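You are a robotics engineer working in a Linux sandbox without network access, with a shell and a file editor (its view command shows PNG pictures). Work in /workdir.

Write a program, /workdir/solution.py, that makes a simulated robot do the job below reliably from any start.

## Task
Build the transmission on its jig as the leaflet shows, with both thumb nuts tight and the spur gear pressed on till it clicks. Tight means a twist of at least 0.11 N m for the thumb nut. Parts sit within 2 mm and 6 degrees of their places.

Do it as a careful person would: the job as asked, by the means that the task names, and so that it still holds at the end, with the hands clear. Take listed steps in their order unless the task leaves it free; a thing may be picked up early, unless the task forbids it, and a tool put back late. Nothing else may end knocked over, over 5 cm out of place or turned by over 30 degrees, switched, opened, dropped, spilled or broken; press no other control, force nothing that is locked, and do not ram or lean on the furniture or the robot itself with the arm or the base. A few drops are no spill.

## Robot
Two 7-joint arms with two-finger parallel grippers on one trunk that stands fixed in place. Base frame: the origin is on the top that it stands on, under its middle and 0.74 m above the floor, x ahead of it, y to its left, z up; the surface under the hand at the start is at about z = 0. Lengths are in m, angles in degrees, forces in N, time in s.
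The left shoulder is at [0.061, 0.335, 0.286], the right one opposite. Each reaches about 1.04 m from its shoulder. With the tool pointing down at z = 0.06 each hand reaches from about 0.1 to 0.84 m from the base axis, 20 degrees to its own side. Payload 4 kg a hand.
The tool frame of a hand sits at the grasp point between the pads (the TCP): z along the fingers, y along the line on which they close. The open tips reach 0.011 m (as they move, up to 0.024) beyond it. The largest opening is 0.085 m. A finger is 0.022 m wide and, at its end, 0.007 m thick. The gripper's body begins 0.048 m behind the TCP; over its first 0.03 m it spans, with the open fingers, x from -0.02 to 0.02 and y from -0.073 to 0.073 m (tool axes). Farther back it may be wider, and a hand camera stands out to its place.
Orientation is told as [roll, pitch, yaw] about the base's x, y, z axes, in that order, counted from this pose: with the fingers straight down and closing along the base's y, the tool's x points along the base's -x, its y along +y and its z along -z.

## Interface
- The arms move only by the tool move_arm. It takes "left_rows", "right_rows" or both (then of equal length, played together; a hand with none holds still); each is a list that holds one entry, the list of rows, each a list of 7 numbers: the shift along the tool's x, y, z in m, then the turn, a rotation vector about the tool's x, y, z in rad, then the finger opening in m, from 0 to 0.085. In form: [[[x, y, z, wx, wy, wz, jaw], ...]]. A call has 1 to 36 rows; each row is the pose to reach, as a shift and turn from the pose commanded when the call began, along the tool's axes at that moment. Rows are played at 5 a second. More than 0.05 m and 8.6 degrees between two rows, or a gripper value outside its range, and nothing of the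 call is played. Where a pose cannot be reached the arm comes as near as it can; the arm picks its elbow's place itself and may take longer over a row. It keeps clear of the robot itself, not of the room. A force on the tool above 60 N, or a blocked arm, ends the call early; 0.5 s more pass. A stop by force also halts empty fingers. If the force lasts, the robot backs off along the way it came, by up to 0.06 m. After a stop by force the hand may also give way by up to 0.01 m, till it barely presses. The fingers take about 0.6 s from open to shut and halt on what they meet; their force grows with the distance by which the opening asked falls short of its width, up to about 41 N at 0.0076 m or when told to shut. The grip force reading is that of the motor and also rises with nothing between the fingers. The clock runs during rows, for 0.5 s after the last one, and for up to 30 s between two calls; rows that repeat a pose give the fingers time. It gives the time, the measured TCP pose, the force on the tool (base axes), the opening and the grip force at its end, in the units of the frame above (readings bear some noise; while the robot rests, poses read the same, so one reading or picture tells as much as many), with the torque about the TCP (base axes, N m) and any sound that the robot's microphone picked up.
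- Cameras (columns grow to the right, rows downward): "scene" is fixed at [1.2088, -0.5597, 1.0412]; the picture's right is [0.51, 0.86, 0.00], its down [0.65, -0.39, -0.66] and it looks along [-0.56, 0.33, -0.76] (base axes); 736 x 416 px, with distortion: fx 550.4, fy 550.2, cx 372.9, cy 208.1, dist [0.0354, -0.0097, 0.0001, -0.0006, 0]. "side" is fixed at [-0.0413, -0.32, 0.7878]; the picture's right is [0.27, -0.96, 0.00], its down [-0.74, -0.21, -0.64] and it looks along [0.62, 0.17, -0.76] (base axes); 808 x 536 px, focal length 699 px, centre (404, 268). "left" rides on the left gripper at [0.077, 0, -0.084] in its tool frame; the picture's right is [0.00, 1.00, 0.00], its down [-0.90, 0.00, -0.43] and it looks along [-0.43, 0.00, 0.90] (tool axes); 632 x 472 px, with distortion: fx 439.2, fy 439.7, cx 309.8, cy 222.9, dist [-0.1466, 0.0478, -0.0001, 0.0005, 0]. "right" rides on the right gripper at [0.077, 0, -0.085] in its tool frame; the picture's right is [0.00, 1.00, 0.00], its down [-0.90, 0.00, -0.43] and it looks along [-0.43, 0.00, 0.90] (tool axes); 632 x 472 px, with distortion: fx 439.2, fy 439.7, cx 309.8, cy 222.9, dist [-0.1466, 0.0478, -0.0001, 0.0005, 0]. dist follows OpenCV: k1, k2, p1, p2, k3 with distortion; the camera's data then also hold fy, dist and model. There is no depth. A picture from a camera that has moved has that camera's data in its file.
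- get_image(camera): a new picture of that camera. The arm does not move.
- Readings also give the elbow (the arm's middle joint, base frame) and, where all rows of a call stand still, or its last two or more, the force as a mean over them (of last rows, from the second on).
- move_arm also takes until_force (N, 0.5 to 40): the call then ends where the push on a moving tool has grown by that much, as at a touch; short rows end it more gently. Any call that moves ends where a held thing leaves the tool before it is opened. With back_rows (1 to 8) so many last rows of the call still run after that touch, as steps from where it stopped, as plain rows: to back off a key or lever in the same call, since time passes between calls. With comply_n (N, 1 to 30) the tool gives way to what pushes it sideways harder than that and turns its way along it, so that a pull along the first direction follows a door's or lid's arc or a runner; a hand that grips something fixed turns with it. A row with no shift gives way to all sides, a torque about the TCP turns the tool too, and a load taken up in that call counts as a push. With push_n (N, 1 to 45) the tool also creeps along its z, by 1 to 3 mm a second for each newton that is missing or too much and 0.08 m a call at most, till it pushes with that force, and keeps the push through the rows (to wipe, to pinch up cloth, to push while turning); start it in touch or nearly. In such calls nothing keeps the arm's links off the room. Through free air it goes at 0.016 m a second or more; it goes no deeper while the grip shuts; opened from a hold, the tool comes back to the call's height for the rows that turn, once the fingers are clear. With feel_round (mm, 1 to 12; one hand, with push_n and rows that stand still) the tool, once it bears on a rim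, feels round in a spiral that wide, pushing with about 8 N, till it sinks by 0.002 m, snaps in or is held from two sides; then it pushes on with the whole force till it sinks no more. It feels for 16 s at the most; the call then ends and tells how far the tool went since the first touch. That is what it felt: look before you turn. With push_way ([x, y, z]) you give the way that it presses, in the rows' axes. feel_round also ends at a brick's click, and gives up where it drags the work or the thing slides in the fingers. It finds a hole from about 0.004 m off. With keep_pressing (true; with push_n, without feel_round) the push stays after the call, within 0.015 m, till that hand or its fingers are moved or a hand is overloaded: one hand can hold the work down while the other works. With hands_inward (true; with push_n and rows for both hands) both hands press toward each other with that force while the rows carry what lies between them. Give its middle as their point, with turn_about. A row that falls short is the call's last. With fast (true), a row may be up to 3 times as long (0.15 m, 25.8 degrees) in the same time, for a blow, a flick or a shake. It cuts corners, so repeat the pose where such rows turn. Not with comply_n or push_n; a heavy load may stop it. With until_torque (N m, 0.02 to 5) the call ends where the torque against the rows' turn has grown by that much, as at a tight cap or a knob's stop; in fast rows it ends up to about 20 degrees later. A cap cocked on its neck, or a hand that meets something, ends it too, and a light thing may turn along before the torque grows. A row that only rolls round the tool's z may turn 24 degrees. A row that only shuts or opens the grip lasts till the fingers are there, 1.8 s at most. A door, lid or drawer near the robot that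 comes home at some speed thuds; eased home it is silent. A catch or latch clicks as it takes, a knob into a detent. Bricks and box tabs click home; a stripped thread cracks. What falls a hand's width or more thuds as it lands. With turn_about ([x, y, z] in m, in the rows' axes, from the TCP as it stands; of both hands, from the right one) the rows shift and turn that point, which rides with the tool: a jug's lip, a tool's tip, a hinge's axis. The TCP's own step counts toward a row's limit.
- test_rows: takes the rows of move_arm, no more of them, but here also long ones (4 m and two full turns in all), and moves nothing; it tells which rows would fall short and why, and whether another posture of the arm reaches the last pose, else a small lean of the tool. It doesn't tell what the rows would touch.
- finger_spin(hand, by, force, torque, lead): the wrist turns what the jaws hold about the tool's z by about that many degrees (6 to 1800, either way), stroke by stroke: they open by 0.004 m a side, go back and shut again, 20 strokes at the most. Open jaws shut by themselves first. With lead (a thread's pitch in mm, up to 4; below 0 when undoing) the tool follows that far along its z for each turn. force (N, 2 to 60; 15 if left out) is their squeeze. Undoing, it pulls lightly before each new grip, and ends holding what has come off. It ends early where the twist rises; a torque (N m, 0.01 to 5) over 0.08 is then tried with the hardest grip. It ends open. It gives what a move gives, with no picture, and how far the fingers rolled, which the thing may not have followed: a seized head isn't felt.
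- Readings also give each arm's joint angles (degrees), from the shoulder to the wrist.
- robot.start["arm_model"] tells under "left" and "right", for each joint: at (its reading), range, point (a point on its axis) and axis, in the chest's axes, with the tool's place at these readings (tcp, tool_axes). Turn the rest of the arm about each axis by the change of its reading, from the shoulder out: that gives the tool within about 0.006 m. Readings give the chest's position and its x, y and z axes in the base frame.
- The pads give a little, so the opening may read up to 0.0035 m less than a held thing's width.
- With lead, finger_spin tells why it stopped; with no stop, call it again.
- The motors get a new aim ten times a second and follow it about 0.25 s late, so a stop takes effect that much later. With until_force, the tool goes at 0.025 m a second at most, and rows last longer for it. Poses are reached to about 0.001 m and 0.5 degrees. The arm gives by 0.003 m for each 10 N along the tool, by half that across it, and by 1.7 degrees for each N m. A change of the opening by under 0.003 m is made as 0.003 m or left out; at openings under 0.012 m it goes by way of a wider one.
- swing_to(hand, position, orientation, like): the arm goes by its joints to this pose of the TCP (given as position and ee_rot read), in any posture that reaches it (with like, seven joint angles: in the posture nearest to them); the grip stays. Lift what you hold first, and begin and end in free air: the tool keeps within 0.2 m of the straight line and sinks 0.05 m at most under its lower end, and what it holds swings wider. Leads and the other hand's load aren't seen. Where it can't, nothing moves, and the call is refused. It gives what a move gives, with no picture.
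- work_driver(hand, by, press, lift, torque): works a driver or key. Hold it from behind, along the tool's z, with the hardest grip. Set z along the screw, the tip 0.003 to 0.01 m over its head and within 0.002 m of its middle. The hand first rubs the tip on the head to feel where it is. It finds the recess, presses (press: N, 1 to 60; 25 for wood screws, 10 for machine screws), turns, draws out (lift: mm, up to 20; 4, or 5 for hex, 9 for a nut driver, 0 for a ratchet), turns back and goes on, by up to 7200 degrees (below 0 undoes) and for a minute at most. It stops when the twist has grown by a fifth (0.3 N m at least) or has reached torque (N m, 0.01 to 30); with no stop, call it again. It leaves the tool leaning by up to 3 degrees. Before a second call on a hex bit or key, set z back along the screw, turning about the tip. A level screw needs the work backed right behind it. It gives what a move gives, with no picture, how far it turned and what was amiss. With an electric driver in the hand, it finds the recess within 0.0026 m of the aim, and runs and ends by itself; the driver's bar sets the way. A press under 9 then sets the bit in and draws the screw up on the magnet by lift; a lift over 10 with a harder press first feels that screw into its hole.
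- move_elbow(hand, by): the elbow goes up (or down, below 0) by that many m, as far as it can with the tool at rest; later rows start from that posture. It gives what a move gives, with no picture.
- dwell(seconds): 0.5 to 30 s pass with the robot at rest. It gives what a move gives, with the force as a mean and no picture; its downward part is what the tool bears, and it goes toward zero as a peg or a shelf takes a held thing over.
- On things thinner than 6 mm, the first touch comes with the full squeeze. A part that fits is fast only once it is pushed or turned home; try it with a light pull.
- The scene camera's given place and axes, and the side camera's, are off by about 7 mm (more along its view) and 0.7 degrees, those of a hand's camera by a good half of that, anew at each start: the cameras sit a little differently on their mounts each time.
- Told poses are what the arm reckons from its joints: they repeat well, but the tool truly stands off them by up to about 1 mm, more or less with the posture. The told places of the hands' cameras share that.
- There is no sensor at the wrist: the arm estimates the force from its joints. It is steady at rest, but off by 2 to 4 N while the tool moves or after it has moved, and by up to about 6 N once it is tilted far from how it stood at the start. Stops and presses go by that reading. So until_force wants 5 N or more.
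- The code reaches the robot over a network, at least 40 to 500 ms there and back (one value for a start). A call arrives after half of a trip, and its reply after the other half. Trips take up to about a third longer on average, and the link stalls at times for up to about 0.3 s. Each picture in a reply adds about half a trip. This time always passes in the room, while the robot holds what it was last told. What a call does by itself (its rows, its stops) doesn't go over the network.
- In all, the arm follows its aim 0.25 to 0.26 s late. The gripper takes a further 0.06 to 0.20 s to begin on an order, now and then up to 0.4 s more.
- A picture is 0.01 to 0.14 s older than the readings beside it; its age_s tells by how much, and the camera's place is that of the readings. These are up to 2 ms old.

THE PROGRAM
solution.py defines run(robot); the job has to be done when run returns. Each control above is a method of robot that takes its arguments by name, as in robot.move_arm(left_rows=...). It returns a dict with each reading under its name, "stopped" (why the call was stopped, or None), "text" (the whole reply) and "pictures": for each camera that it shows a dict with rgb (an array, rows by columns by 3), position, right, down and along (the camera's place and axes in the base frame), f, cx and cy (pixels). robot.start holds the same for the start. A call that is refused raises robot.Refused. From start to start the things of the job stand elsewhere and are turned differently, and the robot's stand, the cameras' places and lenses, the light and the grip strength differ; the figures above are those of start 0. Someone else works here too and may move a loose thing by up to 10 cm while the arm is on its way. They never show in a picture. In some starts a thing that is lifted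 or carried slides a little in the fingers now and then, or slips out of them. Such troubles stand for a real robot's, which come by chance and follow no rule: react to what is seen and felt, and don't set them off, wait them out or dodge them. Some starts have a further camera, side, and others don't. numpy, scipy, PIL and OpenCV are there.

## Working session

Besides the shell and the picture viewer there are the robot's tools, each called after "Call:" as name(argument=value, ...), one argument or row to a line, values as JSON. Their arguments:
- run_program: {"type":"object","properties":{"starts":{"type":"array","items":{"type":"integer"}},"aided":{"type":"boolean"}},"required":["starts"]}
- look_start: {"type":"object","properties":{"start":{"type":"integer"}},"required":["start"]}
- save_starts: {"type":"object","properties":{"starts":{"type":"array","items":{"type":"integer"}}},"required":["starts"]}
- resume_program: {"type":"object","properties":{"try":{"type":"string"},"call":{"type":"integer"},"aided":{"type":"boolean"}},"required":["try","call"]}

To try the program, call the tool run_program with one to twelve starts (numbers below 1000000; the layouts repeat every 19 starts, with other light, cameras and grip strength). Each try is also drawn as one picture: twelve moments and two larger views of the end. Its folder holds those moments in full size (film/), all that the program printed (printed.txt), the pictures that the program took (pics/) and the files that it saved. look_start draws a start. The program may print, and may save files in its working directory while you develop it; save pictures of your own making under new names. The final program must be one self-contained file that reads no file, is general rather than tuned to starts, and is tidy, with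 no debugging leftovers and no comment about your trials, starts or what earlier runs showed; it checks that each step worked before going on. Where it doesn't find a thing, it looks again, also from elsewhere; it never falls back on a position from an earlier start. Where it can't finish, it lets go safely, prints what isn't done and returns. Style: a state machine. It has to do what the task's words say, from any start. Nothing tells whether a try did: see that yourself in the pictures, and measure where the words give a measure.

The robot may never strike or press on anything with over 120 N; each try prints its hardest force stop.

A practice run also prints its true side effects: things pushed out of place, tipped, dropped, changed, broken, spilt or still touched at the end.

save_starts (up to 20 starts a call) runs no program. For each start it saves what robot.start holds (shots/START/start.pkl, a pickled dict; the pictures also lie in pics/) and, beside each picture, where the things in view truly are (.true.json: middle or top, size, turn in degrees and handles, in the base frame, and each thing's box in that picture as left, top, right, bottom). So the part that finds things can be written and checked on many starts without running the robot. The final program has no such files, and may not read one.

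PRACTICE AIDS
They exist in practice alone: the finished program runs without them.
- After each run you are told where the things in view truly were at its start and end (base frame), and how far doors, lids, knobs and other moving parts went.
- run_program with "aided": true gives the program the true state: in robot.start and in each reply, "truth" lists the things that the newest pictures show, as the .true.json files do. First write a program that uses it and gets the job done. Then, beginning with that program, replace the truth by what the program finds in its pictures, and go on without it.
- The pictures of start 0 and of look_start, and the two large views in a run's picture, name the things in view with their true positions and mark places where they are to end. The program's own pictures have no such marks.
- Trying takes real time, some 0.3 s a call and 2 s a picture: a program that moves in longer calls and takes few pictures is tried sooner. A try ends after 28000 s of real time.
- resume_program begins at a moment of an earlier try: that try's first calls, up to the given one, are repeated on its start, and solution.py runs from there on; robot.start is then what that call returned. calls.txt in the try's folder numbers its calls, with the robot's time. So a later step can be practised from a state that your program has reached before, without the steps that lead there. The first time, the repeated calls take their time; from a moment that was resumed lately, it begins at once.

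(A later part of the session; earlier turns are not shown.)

```bash
cd /workdir; ls; wc -l src/*.py
```

```text
ba.py
ba9.pkl
build.py
cal.pkl
col.pkl
core.py
data.py
dev
ed.py
fall.py
geo.py
lib0.py
mont.py
pics
runs
rv.py
shots
solution.py
src
st.py
start0
starts.txt
t1.py
t2.py
t3.py
t_a.py
t_cal.py
t_chk.py
t_col.py
t_dbg.py
t_drift.py
t_e.py
t_edge.py
t_find.py
t_hyp.py
t_hyp2.py
t_hyp3.py
t_lead.py
t_lead2.py
t_lead3.py
t_lead4.py
t_nom.py
t_plan.py
t_route.py
t_slide.py
t_spur.py
t_spur2.py
t_study.py
t_top.py
t_top2.py
t_tr.py
t_true.py
t_v.py
t_v2.py
t_views.py
t_wood.py
tr.sh
tr2.sh
tr3.sh
v
   82 src/a_geometry.py
  160 src/b_arm.py
  242 src/c_shapes.py
  238 src/d_vision.py
  283 src/e_scene.py
  251 src/f_plan.py
  574 src/g_job.py
 1830 total
```

```bash
cd /workdir; cat src/g_job.py | sed -n 1,300p
```

```text
# ---------------------------------------------------------------- the job

PARKED = (360, 290, 470, 0, 0, 25)
SWEEP = ((260, 270, 20), (350, 270, 0), (520, 270, 0), (660, 260, -5), (760, 240, -22))
SWEEP_LANES = (-80, -210, -10)
ROUND_THE_JIG = ((0, 30), (-100, 15), (-190, 30), (-280, 15))
PROBES = ((0, 0), (1.6, 0), (-1.6, 0), (0, 1), (0, -1), (1.6, 1), (-1.6, -1), (1.6, -1), (-1.6, 1), (3.2, 0), (-3.2, 0))
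NUT_TORQUE = 0.15
NUT_WIDTH, NUT_GRIP = 18.6, 63.0
LAST_TURN = 80.0
MOST_SETBACKS = 10
MOST_ATTEMPTS = 4


@dataclass
class Step:
    """One step of the leaflet.

    Heights are those of the part's underside: in its seat, where it can first touch the
    work, and below which it is caught and can be let go. The finger tips press it with
    press_force at most, at press_height and press_x, with the opening press_jaw.
    """
    name: str
    shape: Shape
    x: float
    y: float
    seat: float
    entry: float
    caught: float
    press_force: float = 0.0
    press_height: float = 0.0
    press_jaw: float = 0.0
    press_x: float = 0.0


STEPS = [
    Step("lower bearing", BEARING, 0, 0, 29.0, 34.0, 33.2, 48, 8, 12),
    Step("differential gear", DIFFERENTIAL, 0, 0, 21.5, 37.0, 31.0, 15, 58),
    Step("idler gear", IDLER, IDLER_X, 0, 26.0, 34.0, 30.5, 12, 40),
    Step("top shaft", TOP_SHAFT, TOP_X, 0, 26.3, 34.0, 30.5, 12, 59),
    Step("cover", COVER, 0, 0, 44.0, 78.0, 50.0, 25, 14, 28, STUD_X),
    Step("first thumb nut", NUT, STUD_X, STUD_Y, 58.0, 69.0, 65.0, 8, 13, 8),
    Step("second thumb nut", NUT, STUD_X, -STUD_Y, 58.0, 69.0, 65.0, 8, 13, 8),
    Step("upper bearing", BEARING, 0, 0, 58.0, 79.5, 77.0, 53, 8, 17),
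    Step("spur gear", SPUR, TOP_X, 0, 72.3, 85.3, 80.0, 50, 15),
]


class Job:
    """The state machine: each state does its work and returns the next one."""

    def __init__(self, robot):
        self.robot, self.arm = robot, Arm(robot, "right")
        self.camera = Camera(robot.start["pictures"]["right"], self.arm.pose)
        self.scene, self.jig, self.fitted = Scene(), None, []
        self.todo = list(STEPS)
        self.part = self.grasp = self.in_hand = self.gripped = self.work = self.height = self.confirmed = None
        self.views, self.first_round, self.barred, self.bare = [], [], [], None
        self.setbacks = self.searches = self.probes = self.attempts = self.spin = self.pad_middle = 0

    def run(self):
        state = self.prepare
        while state:
            try:
                state = state()
            except (Trouble, self.robot.Refused) as trouble:
                print(f"{self.step.name}: {trouble}")
                state = self.retry(1, self.recover) if state != self.finish else None
        print("Not done: " + ", ".join(step.name for step in self.todo) if self.todo else "The transmission is built.")

    # -- helpers

    @property
    def step(self):
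        return self.todo[0] if self.todo else STEPS[-1]

    def retry(self, setback, state):
        """The state, unless this step has had too many setbacks."""
        self.setbacks += setback
        return state if self.setbacks <= MOST_SETBACKS else self.finish

    def others(self, part):
        return [thing for thing in self.scene.things + ROBOT_POSTS if thing is not part]

    def missing(self):
        """The shapes of the parts still to be fitted whose places are not known, the easiest to find first."""
        shapes = [step.shape for step in self.todo]
        for thing in self.scene.things:
            if thing.shape in shapes and thing not in self.fitted:
                shapes.remove(thing.shape)
        return sorted(shapes, key=lambda shape: (shape is TOP_SHAFT, -shape.radius))

    def look(self):
        self.arm.rest()
        picture = self.robot.get_image(camera="right")["pictures"]["right"]
        return View(self.camera, picture, self.arm.pose, self.arm.gap)

    def body(self, jaw):
        """Points on the hand and on what it holds, in the tool frame."""
        if self.in_hand is None:
            return hand_points(jaw)
        return np.r_[hand_points(self.grasp.width), carry(self.in_hand, self.part.shape.hull)]

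    def go_home(self):
        self.arm.call("swing_to", position=list(HOME[:3] / 1000), orientation=[0, 0, 0], like=HOME_JOINTS)

    def travel(self, goal, jaw=None, then=()):
        """Goes to a pose from which the poses in then are in reach; False if there is no way."""
        body = self.body(self.arm.gap if jaw is None else max(jaw, self.arm.gap))
        for rows in islice(routes(self.arm, goal, body, self.others(None), 40 if self.in_hand is None else 25), 8):
            if self.arm.can_play(rows, then):
                if not self.arm.play(rows, jaw):
                    raise Trouble(self.arm.why)
                return True
        return False

    def holds(self):
        return -3 < self.arm.gap - self.grasp.width < 2 and "left the tool" not in self.arm.why

    def check_hold(self):
        if not self.holds():
            self.in_hand = None
            raise Trouble(f"not in the fingers, which read {self.arm.gap:.1f} mm")

    def let_go(self, spare):
        self.arm.set_jaw(self.grasp.width + spare)
        self.in_hand = None

    def seat(self, height):
        """The part's pose over its seat."""
        return self.work @ flat(self.step.x, self.step.y, height, self.spin)

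    def held_height(self):
        return (self.arm.pose @ self.in_hand)[2, 3] - self.work[2, 3]

    def tool_over_seat(self, tip_height, gap):
        """The tool's pose over the seat, with its finger tips at a height."""
        return self.seat(tip_height + overhang(gap)) @ frame((self.step.press_x, 0, 0), CAMERA_AHEAD)

    def find_work(self, view, hiding):
        """Takes the jig's place from this picture, which makes up for the arm's error in this posture."""
        seen, match = align(self.jig, [view], [1.5, 1.5, 0.4, 0.1, 0.1, 0.3], hiding, reaches=(6, 4, 3, 2.5, 2))
        LOG.append(("jig", (seen.pose - self.jig.pose)[:3, 3], heading(seen.pose[:3, 0]), match))
        pose = seen.pose if match > 0.5 and np.linalg.norm(seen.centre - self.jig.centre) < 3 else self.jig.pose
        self.work = flat(*pose[:3, 3], heading(pose[:3, 0]))

    def measure_hold(self, view, slid):
        """Fits the held part to the picture, across the tool or, if it slid, along it; tells whether it matches."""
        shape, axes, fits = self.part.shape, view.tool[:3, :3], []
        shifts = np.array(list(product(np.arange(-4, 4.1, 0.5), (-0.5, 0, 0.5), [0])))[:, ::-1 if slid else 1] @ axes.T
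        if shape is COVER:
            spread = [1.5, 0.5, 2, 1, 3, 3] if slid else [1.5, 1.5, 0.2, 0.2, 0.2, 3]
            turns, reaches = product([0], *[(-4, -2, 0, 2, 4) if slid else [0]] * 2), WIDE_REACHES[3 * slid:]
        else:
            spread = [0.3, 0.3, 2, 0.3, 1, 0.01] if slid else [1.5, 1.5, 0.2, 0.2, 0.2, 0.01]
            turns, reaches = [(0, 0, 0)], WIDE_REACHES[4:]
        for by in turns:
            guess = likeliest(Thing(shape, view.tool @ frame(axes=turn(by)) @ self.in_hand), shifts, [view])
            fits.append(align(guess, [view], spread, axes=axes, reaches=reaches))
        seen, match = max(fits, key=lambda fit: fit[1])
        LOG.append(("hold", (inverse(view.tool) @ seen.pose - self.in_hand)[:3, 3], turned_by(seen.pose, view.tool @ self.in_hand), match))
        if match < (0.8 if slid and shape is COVER else 0.7):
            return False
        self.in_hand = inverse(view.tool) @ seen.pose
        return True

    def still_held(self, view):
        """Whether the part's place in the fingers is still known, after taking up a slide."""
        slid = slide(Thing(self.part.shape, self.gripped.tool @ self.in_hand), self.gripped, view)
        LOG.append(("slid", slid))
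        if self.part.shape in GEARS:
            return slid < 7
        return slid < 1 or self.measure_hold(view, True)

    def shows_in_seat(self):
        """Looks for the part on its seat's axis, from two sides if need be; gives it or None."""
        step, others = self.step, [self.jig, *self.fitted]
        shifts = np.array(list(product((-0.6, 0, 0.6), (-0.6, 0, 0.6), np.arange(-0.5, step.entry - step.seat, 0.5))))
        for side in (0, 90):
            self.spin = 0
            part = Thing(step.shape, self.seat(step.seat))
            self.spin = side
            self.travel(self.tool_over_seat(max(part.centre[2] + 75, step.entry + step.press_height + 20), 45), 45)
            view = self.look()
            self.find_work(view, [part, *self.fitted])
            self.spin = 0
            part.pose = self.seat(step.seat)
            seen, match = align(likeliest(part, shifts, [view], others), [view], [0.4, 0.4, 1.5, 1, 1, 0.01], others)
            sure = sureness(seen, match, [view], others)
            LOG.append(("check", seen.centre - part.centre, seen.tilt, match, sure))
            if sure > 0.4:
                return seen
        return None

    def sweep(self):
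        """Pictures along the table, on another lane each time."""
        lane, views = SWEEP_LANES[self.searches % len(SWEEP_LANES)], []
        self.searches += 1
        for x, z, lean in SWEEP:
            if self.travel(tool_pose([x, lane, z, 0, lean, 0]), OPEN):
                views.append(self.look())
        if not views:
            raise Trouble("the arm cannot go over the table")
        return views

    def circle(self):
        """Pictures of the jig from all sides."""
        views = []
        for yaw, slant in ROUND_THE_JIG:
            axes = turn(UP * yaw) @ turn([0, 25.5 - slant, 0]) @ FINGERS_DOWN
            eye = self.camera.on_tool @ [0, 0, 250, 1]
            if self.travel(frame(self.jig.centre - axes @ eye[:3], axes)):
                views.append(self.look())
        return views

    def circle_again(self):
        """The same pictures of the jig as at first, with what is new on it marked."""
        views = []
        for before in self.first_round:
            if self.travel(before.tool):
                view = self.look()
                view.compare(before, view.covered(self.jig.bodies) * (1 - view.covered(bodies_of(self.fitted), 3)))
                views.append(view)
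        return views

    def look_round(self, point):
        """Three pictures of a point from close by, from sides that lie well apart."""
        options, views = list(viewpoints(point, self.camera, self.others(None))), []

        def cost(option):
            apart = min([50] + [angle_between(option[1], view.pose[:3, 2]) for view in views])
            return option[2] - apart + turned_by(option[0], self.arm.aim) / 25

        for _ in range(min(8, len(options))):
            options.sort(key=cost)
            if len(views) < 3 and self.travel(options.pop(0)[0], OPEN):
                views.append(self.look())
        return views

    def locate(self, shape, spot):
        """Looks for a part from close by; notes and gives it if it lies there."""
        spot = spot * [1, 1, 0] + (self.scene.floor(spot) + 15) * UP
        views = self.look_round(spot)
        found = [self.scene.study(shape, views, spot) if len(views) > 1 else (None, 0.0)]
        more = with_news(showing(self.views, spot), shape)
        if more and found[0][1] < 0.8 and self.jig.distance(spot[None])[0] < 25:
            found.append(self.scene.study(shape, views + more, spot))
        thing, sure = max(found, key=lambda result: result[1])
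        LOG.append(("located", shape.name, spot, thing and thing.centre, thing and thing.tilt, [f[1] for f in found]))
        if sure < 0.45:
            return None
        self.scene.things.append(thing)
        return thing

    def take_stock(self, views):
        """Finds the leaflet and the gear block, and keeps those parts that still lie where they lay."""
        parts = [thing for thing in self.scene.things if thing.shape in PINCHES and thing not in self.fitted]
        leaflet = find_leaflet(views)
        self.scene.things = [self.jig, *self.fitted, *parts] + [leaflet] * bool(leaflet)
        for part in parts:
            near = showing(views, part.centre)[:5]
            seen, sure = self.scene.settle(part, near, [part], False)
            LOG.append(("kept", part.shape.name, seen.centre - part.centre, sure))
            if near and (sure < 0.45 or np.linalg.norm(seen.centre - part.centre) > 3):
                self.scene.things.remove(part)
        block, sure = self.scene.find(BLOCK, views)
        if sure > 0.4:
            self.scene.things.append(block)
        self.views, self.bare, self.barred = views, from_above(views, "table", 0.0) > 0.5, []

    # -- states

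    def prepare(self):
        """Parks the left arm and brings the right one into its working posture."""
        Arm(self.robot, "left").move(tool_pose(PARKED))
        joints = self.arm.reading("joint angles")
        if abs(joints[0]) > 90 or joints[1] < 0:
            self.go_home()
        return self.survey

    def survey(self):
        """Finds the jig, the camera's true place on the hand, and the parts."""
        views = self.sweep()
        hues = np.concatenate([log_colours(view.rgb)[:270:4, ::4, :2] for view in views[:4]])
        self.camera.table_hue = np.median(hues, (0, 1))
        jig, sure = Scene().find(JIG, views)
        if sure < 0.15:
            raise Trouble("the jig is not in sight")
        leaflet = find_leaflet(views)
        self.jig, self.scene.things = jig, [jig] + [leaflet] * bool(leaflet)
        try:
            self.first_round = self.circle()
            fullest = max(views, key=lambda view: view.shows(carry(jig.pose, JIG.points)).sum())
            self.jig = calibrate(jig, [fullest] + self.first_round)
        except Trouble:
            self.jig = None
            raise
        self.work = self.jig.pose
```

```bash
cd /workdir; cat src/g_job.py | sed -n 300,580p; cat dev/res.py dev/stop.py dev/rec.py build.py
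```

```text
        self.work = self.jig.pose
        self.take_stock(views + self.first_round)
        return self.study

    def search(self):
        """Looks the whole table over again."""
        self.take_stock(self.sweep() + self.circle_again())
        return self.study

    def study(self):
        """Finds the parts that are missing. Those that may have fallen over are looked at from close by."""
        untouched = self.part is None
        for shape in sorted(self.missing(), key=lambda shape: untouched or shape is not self.step.shape):
            part, sure = self.scene.find(shape, self.views)
            LOG.append(("stock", shape.name, part and part.centre, sure))
            if untouched and sure > 0.7:
                self.scene.things.append(part)
                continue
            spots = self.scene.leads(shape, self.views)
            if sure > 0.4 and all(np.linalg.norm((spot - part.centre)[:2]) > 15 for spot in spots):
                spots.insert(0 if sure > 0.7 else len(spots), part.centre)
            if not any(self.locate(shape, spot) for spot in spots) and untouched and sure > SURE:
                self.scene.things.append(part)
        return self.choose

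    def choose(self):
        """Chooses the part for this step and the way to grasp it, unless one is already caught in the seat."""
        parts, options = [t for t in self.scene.things if t.shape is self.step.shape and t not in self.fitted], []
        for part in parts:
            x, y, height = (inverse(self.seat(0)) @ part.pose)[:3, 3]
            if np.hypot(x, y) < 2 and height < self.step.caught and part.tilt < 5 and self.attempts < MOST_ATTEMPTS:
                self.scene.things.remove(part)
                self.height = height
                return self.retry(0.5, self.recover)
            grasp = best_grasp(part, self.others(part), self.arm.aim, self.barred)
            cost = grasp.cost + crowding(way_out(part, self.others(part))[1]) if grasp else 400
            on_jig = part.hull[:, 2].min() > 5 and self.jig.distance(part.hull).min() < 25
            options.append((cost - 500 * on_jig, part, grasp))
        if not options:
            raise Trouble("the part is not in sight")
        _, self.part, self.grasp = min(options, key=lambda option: option[0])
        if not self.grasp:
            return self.drag
        LOG.append(("grasp", stance_of(self.grasp.tool).round(), self.grasp.width, self.grasp.jaw, self.grasp.left, self.grasp.cost))
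        if self.travel(self.grasp.stand_off, self.grasp.jaw, [self.grasp.tool]):
            return self.inspect
        self.barred.append(self.grasp.tool)
        return self.choose

    def drag(self):
        """Drags a part that cannot be grasped where it lies, with the finger tips on its top."""
        arm, part = self.arm, self.part
        options = islice(drags(part, self.others(part), arm.aim), 8)
        tool, step = next((o for o in options if self.travel(frame(30 * UP) @ o[0], DRAG_JAW, o[:1])), (None, None))
        self.scene.things.remove(part)
        if tool is None:
            raise Trouble("no way to grasp the part")
        LOG.append(("drag", stance_of(tool).round(), step))
        arm.move(frame(3 * UP) @ tool, step=5, until_force=7)
        list(arm.bear_down(tool[:3, 3] - 3 * UP, 4, 1.5))
        arm.shift(step, step=2)
        arm.shift(35 * UP, step=12)
        if not self.locate(part.shape, part.centre + step):
            raise Trouble("the part is not where it was dragged to")
        return self.retry(1, self.choose)

    def inspect(self):
        """Looks at the part and its neighbours from close by, and corrects the grasp."""
        view, part = self.look(), self.part
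        nearby = self.scene.near(part.centre, 45, but=[part])
        seen, sure = self.scene.settle(likeliest(part, square(6, 0.6), [view], nearby), [view], [part], False)
        LOG.append(("seen", seen.centre - part.centre, seen.tilt, sure))
        if sure > SURE:
            part.pose = seen.pose
        elif part is not self.confirmed:
            self.scene.things.remove(part)
            self.confirmed = self.locate(part.shape, part.centre)
            if not self.confirmed:
                raise Trouble("the part is not where it was")
            return self.retry(0.5, self.choose)
        for thing in nearby:
            if thing.shape not in (LEAFLET, JIG) and thing not in self.fitted:
                seen, sure = self.scene.settle(thing, [view], but=[thing])
                if sure > 0.7 and np.linalg.norm(seen.centre - thing.centre) < 4:
                    thing.pose = seen.pose
        grasp = best_grasp(part, self.others(part), self.arm.aim, self.barred, 8)
        if (not grasp or grasp.cost > self.grasp.cost + 10
                or np.linalg.norm((grasp.stand_off - self.arm.aim)[:3, 3]) > 12):
            return self.retry(0.25, self.choose)
        self.grasp = grasp
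        return self.pick

    def pick(self):
        """Grips the part and lifts it."""
        arm, grasp, part, self.attempts = self.arm, self.grasp, self.part, 0
        self.scene.things.remove(part)
        arm.move(grasp.tool @ frame((0, 0, 15 - STAND_OFF)), grasp.jaw, step=10)
        if not arm.move(grasp.tool, step=5, until_force=7):
            self.barred.append(grasp.tool)
            raise Trouble("the fingers met something on the way down: " + arm.why)
        arm.set_jaw(0)
        self.gripped = self.look()
        self.check_hold()
        self.in_hand = between_pads(inverse(arm.pose) @ part.pose, inverse(part.pose) @ grasp.tool, self.pad_middle)
        measured = part.shape not in GEARS and grasp.left < 0 and self.measure_hold(self.gripped, False)
        if measured and part.shape is BEARING:
            self.pad_middle = self.in_hand[1, 3]
        aside = way_out(part, self.others(part))[0]
        rise = [2 * UP, 3 * UP + aside, 15 * UP + aside, 30 * UP + aside]
        arm.play(frame(rise) @ arm.aim)
        self.check_hold()
        return self.bring if grasp.left < 0 else self.retry(0.25, self.set_down)

    def set_down(self):
        """Sets the part down on a free spot, as upright as it can, to take it again with a better grasp."""
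        arm = self.arm
        options = set_downs(self.part.shape, self.in_hand, self.grasp.width, arm.aim, self.bare, self.others(None))
        for tool, lying in islice(options, 15):
            if self.travel(frame(25 * UP) @ tool, then=[tool]):
                break
        else:
            raise Trouble("no free spot to set the part down")
        self.check_hold()
        arm.move(frame(5 * UP) @ tool, step=5, until_force=6)
        list(arm.bear_down(tool[:3, 3], 2.5, 1.5))
        arm.relax()
        self.check_hold()
        LOG.append(("stood", stance_of(tool).round(), (arm.pose - tool)[:3, 3], Thing(lying.shape, tool @ self.in_hand).tilt))
        self.let_go(12)
        self.scene.things.append(lying)
        self.barred = []
        arm.move(arm.aim @ frame((0, 0, -STAND_OFF)), step=15)
        return self.choose

    def bring(self):
        """Carries the part over its seat."""
        step, things = self.step, self.scene.things + ROBOT_POSTS
        if step.shape is not COVER:
            self.in_hand = self.in_hand @ flat(yaw=heading(inverse(self.in_hand)[:3, 0]))
        fingers = np.r_[hand_points(self.grasp.width), hand_points(self.grasp.width + 6)]
        for self.spin in (0,) if step.shape is COVER else (0, 30, -30, 60, -60, 90, -90, 180):
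            tool = self.seat(step.seat + 4) @ inverse(self.in_hand)
            over = self.seat(step.entry + 40) @ inverse(self.in_hand)
            if clearance(swept(carry(tool, fingers), 40 * UP), things) > 0 and self.travel(over, then=[tool]):
                self.check_hold()
                self.probes = 0
                return self.offer
        raise Trouble("no way to the seat")

    def offer(self):
        """Measures the part against the jig and lowers it into its seat; if it lands beside, tries the next spot."""
        arm, step = self.arm, self.step
        arm.move(self.seat(step.entry + 14) @ inverse(self.in_hand), step=5, until_force=8)
        view = self.look()
        self.check_hold()
        if not self.still_held(view):
            raise Trouble("the part has slid in the fingers")
        self.find_work(view, [Thing(step.shape, view.tool @ self.in_hand), *self.fitted])
        tool = self.seat(0) @ flat(*PROBES[self.probes]) @ inverse(self.in_hand)
        for over in (7, 3.5):
            arm.move(frame((step.entry + over) * UP) @ tool, step=3, until_force=8)
        for above, sank in arm.bear_down(tool[:3, 3] + step.seat * UP, 5 if step.shape is COVER else 8):
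            if above < 1.2 and sank < 1:
                break
        self.height = self.held_height()
        arm.relax()
        self.check_hold()
        LOG.append(("height", self.height))
        if self.height > step.caught:
            self.probes += 1
            arm.shift(max(0, step.entry + 6 - self.height) * UP, step=5)
            if self.probes == len(PROBES):
                raise Trouble("the part does not go into its seat")
            return self.offer
        if step.shape is NUT and self.height < step.seat + 2:
            self.in_hand = self.in_hand @ frame(2 * NUT.centre, FINGERS_DOWN)
            raise Trouble("the nut slides over the thread, so it is upside down")
        self.let_go(6 if step.shape is BEARING else 10)
        if step.shape is NUT:
            return self.screw
        arm.shift(35 * UP, step=12)
        return self.press if step.shape in (BEARING, SPUR) or abs(self.height - step.seat) > 1.2 else self.check

    def press(self):
        """Presses the part home with the finger tips, and feels that it is at its height."""
        arm, step = self.arm, self.step
        target = self.tool_over_seat(step.seat + step.press_height, step.press_jaw)
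        self.attempts += 1
        arm.set_jaw(step.press_jaw)
        for over in (14, 7, 4):
            arm.move(frame((self.height - step.seat + over) * UP) @ target, step=8, until_force=8)
        for above, sank in arm.bear_down(target[:3, 3], step.press_force):
            if "snap" in arm.heard if step.shape is SPUR else above < 0.9 and sank < 0.4:
                break
        home = "snap" in arm.heard if step.shape is SPUR else abs(arm.pose[2, 3] - target[2, 3]) < 1.6
        LOG.append(("pressed", (arm.pose - target)[2, 3], arm.force, arm.heard))
        arm.relax()
        arm.shift(35 * UP, step=12)
        if not home:
            raise Trouble("the part does not go home")
        return self.check

    def screw(self):
        """Runs the nut down till the wrist feels the twist. The hand creeps up as it spins, so it is set anew often."""
        arm = self.arm
        self.attempts += 2
        for _ in range(6):
            arm.set_jaw(NUT_WIDTH + 10)
            arm.move(self.tool_over_seat(NUT_GRIP, NUT_WIDTH), step=5, until_force=8)
            arm.call("finger_spin", by=800, force=15, torque=NUT_TORQUE, lead=0.8)
            LOG.append(("spun", arm.pose[2, 3] - self.tool_over_seat(NUT_GRIP, NUT_WIDTH)[2, 3], arm.reply["text"].split("\n")[-1:]))
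            if "rose to the torque" in arm.reply["text"]:
                arm.shift(45 * UP, step=15)
                arm.call("move_elbow", by=0.3)
                return self.tighten
            self.spin = heading((inverse(self.work) @ arm.pose)[:3, 0])
        raise Trouble("the nut does not come tight")

    def tighten(self):
        """The wrist gauges a twist only roughly, so the nut is turned on, with the hardest grip, till the pads slip."""
        arm, self.spin = self.arm, 0
        tool = self.tool_over_seat(NUT_GRIP, NUT_WIDTH)
        if not self.travel(frame(45 * UP) @ tool, NUT_WIDTH + 12, [tool]):
            raise Trouble("no way to the nut")
        arm.move(tool, step=5, until_force=8)
        arm.set_jaw(0)
        if abs(arm.gap - NUT_WIDTH) > 2 or not arm.move(arm.aim @ flat(yaw=LAST_TURN)):
            raise Trouble("the fingers could not turn the nut")
        arm.set_jaw(NUT_WIDTH + 12)
        arm.shift(35 * UP, step=12)
        self.height = self.step.seat
        return self.press

    def check(self):
        """Sees that the part sits in its place."""
        step = self.step
        if not self.shows_in_seat():
            raise Trouble("the part does not show in its place")
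        self.fitted.append(Thing(step.shape, self.seat(step.seat)))
        self.scene.things.append(self.fitted[-1])
        self.todo.pop(0)
        self.barred, self.arm.heard, self.height, self.setbacks, self.attempts = [], "", None, 0, 0
        return self.choose if self.todo else self.finish

    def recover(self):
        """Gets the hand clear; then sets down what it holds, or finds out where the part is."""
        arm = self.arm
        if self.in_hand is not None and not self.holds():
            self.in_hand = None
        if self.in_hand is None:
            arm.set_jaw(arm.gap + 5)
        arm.shift(max(0, 150 - arm.aim[2, 3]) * UP, step=15)
        arm.call("move_elbow", by=0.3)
        if self.in_hand is not None:
            self.height = None
            return self.set_down
        if not self.jig:
            return self.survey
        seen = self.height is not None and self.attempts < MOST_ATTEMPTS and self.shows_in_seat()
        if not seen:
            self.height = None
            return self.search
        self.height = seen.pose[2, 3] - self.work[2, 3]
        return self.screw if self.step.shape is NUT else self.press

    def finish(self):
        """Puts down what the hand still holds and leaves it clear of everything."""
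        if self.in_hand is not None:
            self.arm.shift(-self.arm.aim[2, 3] * UP, step=5, until_force=6)
        self.arm.set_jaw(self.arm.gap + 10)
        self.arm.shift(max(0, 200 - self.arm.aim[2, 3]) * UP)


def run(robot):
    Job(robot).run()
RESUME=('040_start16',103)
_chk=Job.check
def _c(self):
    n=_chk(self)
    return self.finish if len(self.todo)<=LEFT else n
Job.check=_c
LEFT=8
import pickle as _pk, time as _tm
_job=None;_f=open('trace.txt','w');_n=[0]
def _fmt(v):
    if isinstance(v,np.ndarray): return np.array2string(v,precision=2,suppress_small=True,max_line_width=200)
    if isinstance(v,(float,np.floating)): return f'{v:.2f}'
    if isinstance(v,(tuple,list)): return '('+' '.join(_fmt(x) for x in v)+')'
    return str(v)
class _Log:
    def append(self,e): _f.write('    '+' '.join(_fmt(x) for x in e)+'\n');_f.flush()
LOG=_Log()
class _Robot:
    def __init__(s,r): s.r=r;s.start=r.start;s.Refused=r.Refused;s.calls=0;s.truth=r.start.get('truth')
    def __getattr__(s,k):
        f=getattr(s.r,k)
        def g(**a):
            s.calls+=1;r=f(**a)
            if r.get('truth'): s.truth=r['truth']
            L=[l for l in r.get('text','').split('\n') if l.startswith(('heard','stopped')) and 'as much as was asked' not in l or 'out of reach' in l or 'fall short' in l]
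            if L: LOG.append(('!',s.calls,k,' | '.join(L)[:300]))
            return r
        return g
_SH={x.name:x for x in (JIG,BLOCK,LEAFLET,BEARING,DIFFERENTIAL,IDLER,TOP_SHAFT,COVER,NUT,SPUR,POST)}
_CL={c.__name__:c for c in (Thing,Grasp,Scene,Camera)}
def _pack(o,memo):
    if isinstance(o,Shape): return ('@shape',o.name)
    if isinstance(o,Step): return ('@step',o.name)
    if type(o).__name__ in _CL:
        if id(o) in memo: return ('@ref',id(o))
        memo.add(id(o));return ('@obj',type(o).__name__,id(o),{k:_pack(v,memo) for k,v in vars(o).items()})
    if isinstance(o,View): return ('@view',o.run,o.n,_pack(o.camera,memo),np.packbits(o.news>0) if o.news is not None else None)
    if isinstance(o,list): return [_pack(x,memo) for x in o]
    return o
def _unpack(o,memo):
    if isinstance(o,tuple) and o and isinstance(o[0],str) and o[0][:1]=='@':
        if o[0]=='@shape': return _SH[o[1]]
        if o[0]=='@step': return [x for x in STEPS if x.name==o[1]][0]
        if o[0]=='@view':
            run=o[1] or RESUME[0];d=_pk.load(open(f'/workdir/runs/{run}/v{o[2]:03d}.pkl','rb'));v=View(_unpack(o[3],memo),d['pic'],d['tool'],d['gap']);v.run,v.n=run,o[2]
            if o[4] is not None: v.news=np.unpackbits(o[4]).reshape(v.rgb.shape[:2]).astype(np.float32)
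            return v
        if o[0]=='@ref': return memo[o[1]]
        c=globals()[o[1]];x=memo[o[2]]=c.__new__(c);x.__dict__.update({k:_unpack(v,memo) for k,v in o[3].items()})
        return x
    if isinstance(o,list): return [_unpack(x,memo) for x in o]
    return o
def _save(job,name):
    memo=set();d={k:_pack(v,memo) for k,v in vars(job).items() if k not in('robot','arm','prepare')}
    with open('states.pkl','ab') as f: _pk.dump((job.robot.calls,name,d,job.arm.aim,job.arm.jaw,job.arm.heard),f)
def _restore(job,run,call):
    with open(f'/workdir/runs/{run}/states.pkl','rb') as f:
        while True:
            c,name,d,aim,jaw,heard=_pk.load(f)
            if c==call: break
    memo={};job.__dict__.update({k:_unpack(v,memo) for k,v in d.items()});job.arm.aim,job.arm.jaw,job.arm.heard=aim,jaw,heard;job.robot.calls=call
    return name
def _wrap(name):
    f=getattr(Job,name)
    def g(self):
        _f.write(f"[{self.robot.calls} t{self.arm.reply['time_s']:.0f} c{_tm.process_time():.0f} m{__import__('resource').getrusage(0).ru_maxrss//1024}] {self.step.name}: {name} q{_fmt(self.arm.reading('joint angles').round())}\n");_f.flush();self._state=name;_save(self,name)
        try: return f(self)
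        except Exception as e:
            _f.write(f'    TROUBLE {type(e).__name__} {e}\n');_f.flush();raise
    setattr(Job,name,g)
for _k,_v in list(vars(Job).items()):
    if _k in 'prepare survey search study choose drag inspect pick set_down bring offer press screw tighten check recover finish'.split() or _k in globals().get('MORE_STATES',()): _wrap(_k)
def _look(self):
    self.arm.rest();p=self.robot.get_image(camera='right')['pictures']['right'];v=View(self.camera,p,self.arm.pose,self.arm.gap)
    d=dict(pic=p,tool=self.arm.pose,work=self.work,gap=self.arm.gap,state=self._state,step=self.step.name,error=self.camera.error,on_tool=self.camera.on_tool,hue=self.camera.table_hue,in_hand=self.in_hand,
           things=[(t.shape.name,t.pose) for t in self.scene.things],fitted=[(t.shape.name,t.pose) for t in self.fitted],part=self.part and (self.part.shape.name,self.part.pose),truth=self.robot.truth,call=self.robot.calls)
    _pk.dump(d,open(f'v{_n[0]:03d}.pkl','wb'));LOG.append(('view',_n[0]));v.run,v.n=None,_n[0];_n[0]+=1
    return v
Job.look=_look
_print=print
def print(*a): _print(' '.join(map(str,a))[:90])
def run(robot):
    global _job
    cv2.setNumThreads(1)
    r=_Robot(robot)
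    if 'RESUME' in globals():
        if 'right' not in (r.start.get('pictures') or {}): r.start=dict(r.start,pictures=robot.get_image(camera='right')['pictures'])
        _job=Job(r);_job.prepare=getattr(_job,_restore(_job,*RESUME))
    else: _job=Job(r)
    try: _job.run()
    except Exception as e:
        import traceback;_f.write('    CRASH '+traceback.format_exc());_f.flush();print('CRASH',repr(e)[:150])
import sys,glob,re
parts=sorted(glob.glob('src/*.py'))
txt=''.join(open(p).read() for p in parts)
open('core.py','w').write(txt)
if sys.argv[1:]==['--final']:
    txt=txt.replace('\n\nLOG = []\n','\n')
    txt=''.join(l for l in txt.splitlines(True) if not l.strip().startswith('LOG.append'))
    txt=re.sub(r'\n{4,}','\n\n\n',txt).rstrip('\n')+'\n'
    assert 'LOG' not in txt
else:
    for t in sys.argv[1:]: txt+='\n\n'+open(t).read()
open('solution.py','w').write(txt)
print(len(txt.split('\n')),'lines')
```

```bash
cd /workdir; cp -r src /tmp/src_v9; echo "RESUME=('040_start14',852)" > dev/res.py; python3 build.py dev/rec.py dev/res.py; grep -n '^\[8[45]' runs/040_start14/trace.txt | head; ls runs | tail -5
```

```text
1921 lines
587:[852 t1346 c101 m320] spur gear: study q[  46.   45.   29.   68.  -11.   77. -121.]
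040_start16
040_start3
040_start5
040_start8
041_start16
```

Call:
resume_program(
  try="040_start14",
  call=852,
)

```text
start 14: the program ran to its end; ended at 1466 s after 97 calls; force stops 1, the hardest at 60 N; side effects: none; picture: runs/042_start14/film.png
truly, at the start (base frame, m): differential gear middle [0.188, 0.001, 0.029], turned -9.0 degrees; idler gear middle [0.293, -0.164, 0.02], turned 27.0 degrees; top shaft middle [0.528, -0.021, 0.038], turned -41.0 degrees; large ball bearing middle [0.397, 0.048, 0.004], turned 16.0 degrees; large ball bearing middle [0.456, -0.149, 0.004], turned -132.0 degrees; gear cover middle [0.663, -0.234, 0.01], turned -50.0 degrees; thumb nut middle [0.556, 0.043, 0.007], turned -165.0 degrees; thumb nut middle [0.81, -0.02, 0.007], turned 138.0 degrees; spur gear middle [0.798, -0.207, 0.008], turned -80.0 degrees; leaflet middle [0.61, 0.221, 0.133], turned 6.0 degrees; gear block middle [0.35, -0.025, 0.011], turned 0.0 degrees
truly, at the end (base frame, m): differential gear middle [0.514, -0.07, 0.05], turned -79.0 degrees; idler gear middle [0.555, -0.07, 0.046], turned -35.0 degrees; top shaft middle [0.58, -0.07, 0.056], turned 80.0 degrees; large ball bearing middle [0.514, -0.07, 0.062], turned 76.0 degrees; large ball bearing middle [0.514, -0.07, 0.033], turned -27.0 degrees; gear cover middle [0.539, -0.07, 0.054], turned 0.0 degrees; thumb nut middle [0.544, -0.032, 0.065], turned 171.0 degrees; thumb nut middle [0.544, -0.108, 0.065], turned 94.0 degrees; spur gear middle [0.58, -0.07, 0.08], turned 59.0 degrees; gear block middle [0.35, -0.025, 0.011], turned 0.0 degrees; leaflet middle [0.61, 0.221, 0.133], turned 6.0 degrees
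The transmission is built.
```

```bash
cd /workdir; grep -v 'view' runs/042_start14/trace.txt | cut -c1-170 | head -70; echo "RESUME=('040_start8',383)" > dev/res.py; sed -i 's/LEFT=8/LEFT=5/' dev/stop.py; python3 build.py dev/rec.py dev/res.py dev/stop.py; grep -n '^\[38' runs/040_start8/trace.txt | head
```

```text
[852 t1346 c1 m116] spur gear: study q[  46.   45.   29.   68.  -11.   77. -121.]
    stock spur gear [ 640.79 -130.57    7.76] 0.29
    pose [ 636.12 -129.83   17.15] 0.59 0.67 0.91 -0.02 3.29
    pose [ 635.96 -129.9    16.09] 0.02 0.67 0.90 0.19 3.42
    pose [ 636.19 -129.75    7.29] 179.22 0.84 0.91 -0.00 4.41
    pose [ 636.   -129.81    7.44] 179.95 0.83 0.91 0.20 4.60
    pose [ 636.16 -129.79    7.27] 179.23 0.83 0.91 -0.00 4.40
    pose [ 636.01 -129.81    7.44] 179.95 0.83 0.91 0.20 4.59
    pose [ 640.   -129.23   17.6 ] 13.26 0.41 0.85 -0.30 2.22
    pose [ 640.13 -128.85    7.49] 0.01 0.22 0.73 -0.69 0.94
    located spur gear [ 642. -132.   15.] [ 636.   -129.81    7.44] 179.95 (0.83)
[865 t1367 c11 m267] spur gear: choose q[  7.  62. -12.  45.  -2.  82.   7.]
    grasp [ 638. -145.   20.   62.    9.  -81.] 53.40 69.40 68 129.52
[867 t1374 c11 m269] spur gear: inspect q[-31.  85. -52.  55.  -7.  72. 112.]
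    seen [ 0.41 -0.51 -0.1 ] 179.94 0.90
[869 t1375 c12 m269] spur gear: pick q[-30.  85. -52.  55.  -7.  72. 112.]
[875 t1383 c12 m269] spur gear: set_down q[-28.  84. -52.  61.  -8.  65. 111.]
    down [-0.48  0.31  3.86] [-0.5 -1.1 -0.8]
    down [ 0.62 -0.59  1.56] [-0.5 -0.5 -1.3]
    down [-0.28  0.01  0.76] [ 0.3  0.8 -0.3]
    down [-0.28  0.11  0.76] [-0.4  0.8  3.3]
    stood [ 621. -214.   38.  -17.  -46.  -20.] [-0.28  0.11  0.76] 68.00
[886 t1397 c12 m269] spur gear: choose q[ 74.  60.  59. 124.  21. -13.  92.]
    grasp [ 638. -220.   31.    0.   -0.  -20.] 17.70 33.70 -1 1.96
[888 t1400 c12 m269] spur gear: inspect q[  6.  50. -10.  71.   9.  60. 144.]
    seen [-6.45  6.09 -0.01] 0.00 0.00
    pose [ 610.71 -209.38    7.2 ] 0.38 0.99 0.93 -0.00 4.40
    pose [ 610.67 -209.38    7.45] 0.04 0.99 0.94 0.20 4.62
    pose [ 610.74 -209.42    7.2 ] 0.37 0.99 0.93 -0.00 4.41
    pose [ 610.67 -209.38    7.44] 0.04 0.99 0.94 0.20 4.62
    pose [ 611.59 -209.57    0.68] 172.03 0.61 0.93 -0.68 3.04
    pose [ 611.18 -209.8     7.42] 179.99 0.39 0.72 -0.36 2.46
    pose [ 611.3  -208.69    1.35] 171.01 0.55 0.87 -0.62 2.98
    pose [ 611.12 -209.47    7.44] 180.00 0.39 0.72 -0.29 2.50
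    pose [ 610.91 -209.37   -2.46] 179.05 0.76 0.94 -0.89 3.28
    pose [ 611.1  -209.59    7.45] 179.99 0.41 0.72 -0.68 2.14
    located spur gear [ 638. -220.   15.] [ 610.67 -209.38    7.44] 0.04 (0.99)
[903 t1417 c15 m283] spur gear: choose q[ 21.  53.  42.  76. -51.  72. -70.]
    grasp [ 611. -209.   31.   -0.   -0.   80.] 17.70 33.70 -1 0.60
[905 t1421 c15 m283] spur gear: inspect q[ 37.  54.  49.  80. -42.  66. -82.]
    seen [-0.27  0.43 -0.07] 0.05 0.99
[907 t1422 c15 m283] spur gear: pick q[ 37.  54.  49.  80. -42.  66. -82.]
    hold [-0.33 -0.14  0.09] 0.03 0.92
[913 t1429 c15 m283] spur gear: bring q[ 37.  56.  48.  81. -44.  63. -81.]
[915 t1433 c15 m283] spur gear: offer q[ 41.  46.  30.  70. -22.  70. -12.]
    slid 0.00
    jig [-0.19 -0.36  0.02] 0.04 0.99
    down [-0.15 -0.14 13.96] [-0.2  0.1 -0.2]
    down [ 0.05  0.16 11.86] [-0.2 -0.1  0.3]
    down [-0.15  0.06  9.56] [ 0.9 -0.5  0.3]
    down [ 0.05 -0.04  6.46] [-1.1  0.2 -0.8]
    down [0.15 0.16 4.26] [0.  0.1 0.6]
    down [0.35 0.36 1.36] [ 0.5 -0.3  0.8]
    down [0.65 0.66 0.96] [ 0.1 -0.7  2.6]
    height 73.26
[930 t1448 c15 m283] spur gear: press q[ 41.  47.  28.  71. -22.  67. -12.]
    down [0.54 0.1  2.24] [-2.  -0.5 -1. ]
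    down [-0.06  0.5   1.14] [-1.1  0.   2. ]
    down [-0.16  0.3   1.14] [-1.   0.7  5.3]
    down [0.14 0.4  1.04] [-2.6  0.  10.9]
    down [0.24 0.4  0.94] [-3.7 -0.3 14. ]
    down [0.04 0.3  0.84] [-2.6 -0.6 16.6]
    ! 941 move_arm heard: snap
    down [ 0.04  0.4  -0.16] [-3.5 -1.2 19.7]
    pressed -0.16 [-4.4 -0.6 21.4] snap
[943 t1461 c15 m283] spur gear: check q[ 41.  46.  29.  71. -22.  68. -12.]
    jig [-0.24 -0.14 -0.05] 0.05 0.98
    check [ 0.74 -0.11  0.34] 0.27 0.99 0.99
[947 t1464 c15 m283] spur gear: finish q[ 41.  45.  29.  68. -21.  73. -13.]
1929 lines
293:[383 t527 c103 m312] top shaft: study q[  40.   44.   16.   68.   -3.   76. -127.]
```

Call:
resume_program(
  try="040_start8",
  call=383,
)

```text
start 8: the program ran to its end; ended at 615 s after 46 calls; force stops 0; side effects: none; picture: runs/043_start8/film.png
truly, at the start (base frame, m): differential gear middle [0.406, -0.167, 0.029], turned -1.0 degrees; idler gear middle [0.288, 0.023, 0.015], turned 57.0 degrees; top shaft middle [0.391, -0.086, 0.03], turned -159.0 degrees; large ball bearing middle [0.393, -0.263, 0.004], turned -173.0 degrees; large ball bearing middle [0.336, -0.216, 0.004], turned -113.0 degrees; gear cover middle [0.567, -0.238, 0.01], turned -174.0 degrees; thumb nut middle [0.4, 0.083, 0.007], turned 151.0 degrees; thumb nut middle [0.485, 0.033, 0.007], turned -147.0 degrees; spur gear middle [0.869, -0.032, 0.008], turned -2.0 degrees; leaflet middle [0.535, 0.226, 0.133], turned -3.0 degrees; gear block middle [0.35, -0.025, 0.011], turned 0.0 degrees
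truly, at the end (base frame, m): differential gear middle [0.514, -0.07, 0.05], turned -30.0 degrees; idler gear middle [0.555, -0.07, 0.046], turned -30.0 degrees; top shaft middle [0.58, -0.07, 0.056], turned 16.0 degrees; large ball bearing middle [0.514, -0.07, 0.033], turned -114.0 degrees; large ball bearing middle [0.336, -0.216, 0.004], turned -113.0 degrees; gear cover middle [0.567, -0.238, 0.01], turned -174.0 degrees; thumb nut middle [0.4, 0.083, 0.007], turned 151.0 degrees; thumb nut middle [0.485, 0.033, 0.007], turned -147.0 degrees; spur gear middle [0.869, -0.032, 0.008], turned -2.0 degrees; gear block middle [0.35, -0.025, 0.011], turned 0.0 degrees; leaflet middle [0.535, 0.226, 0.133], turned -3.0 degrees
Not done: cover, first thumb nut, second thumb nut, upper bearing, spur gear
```

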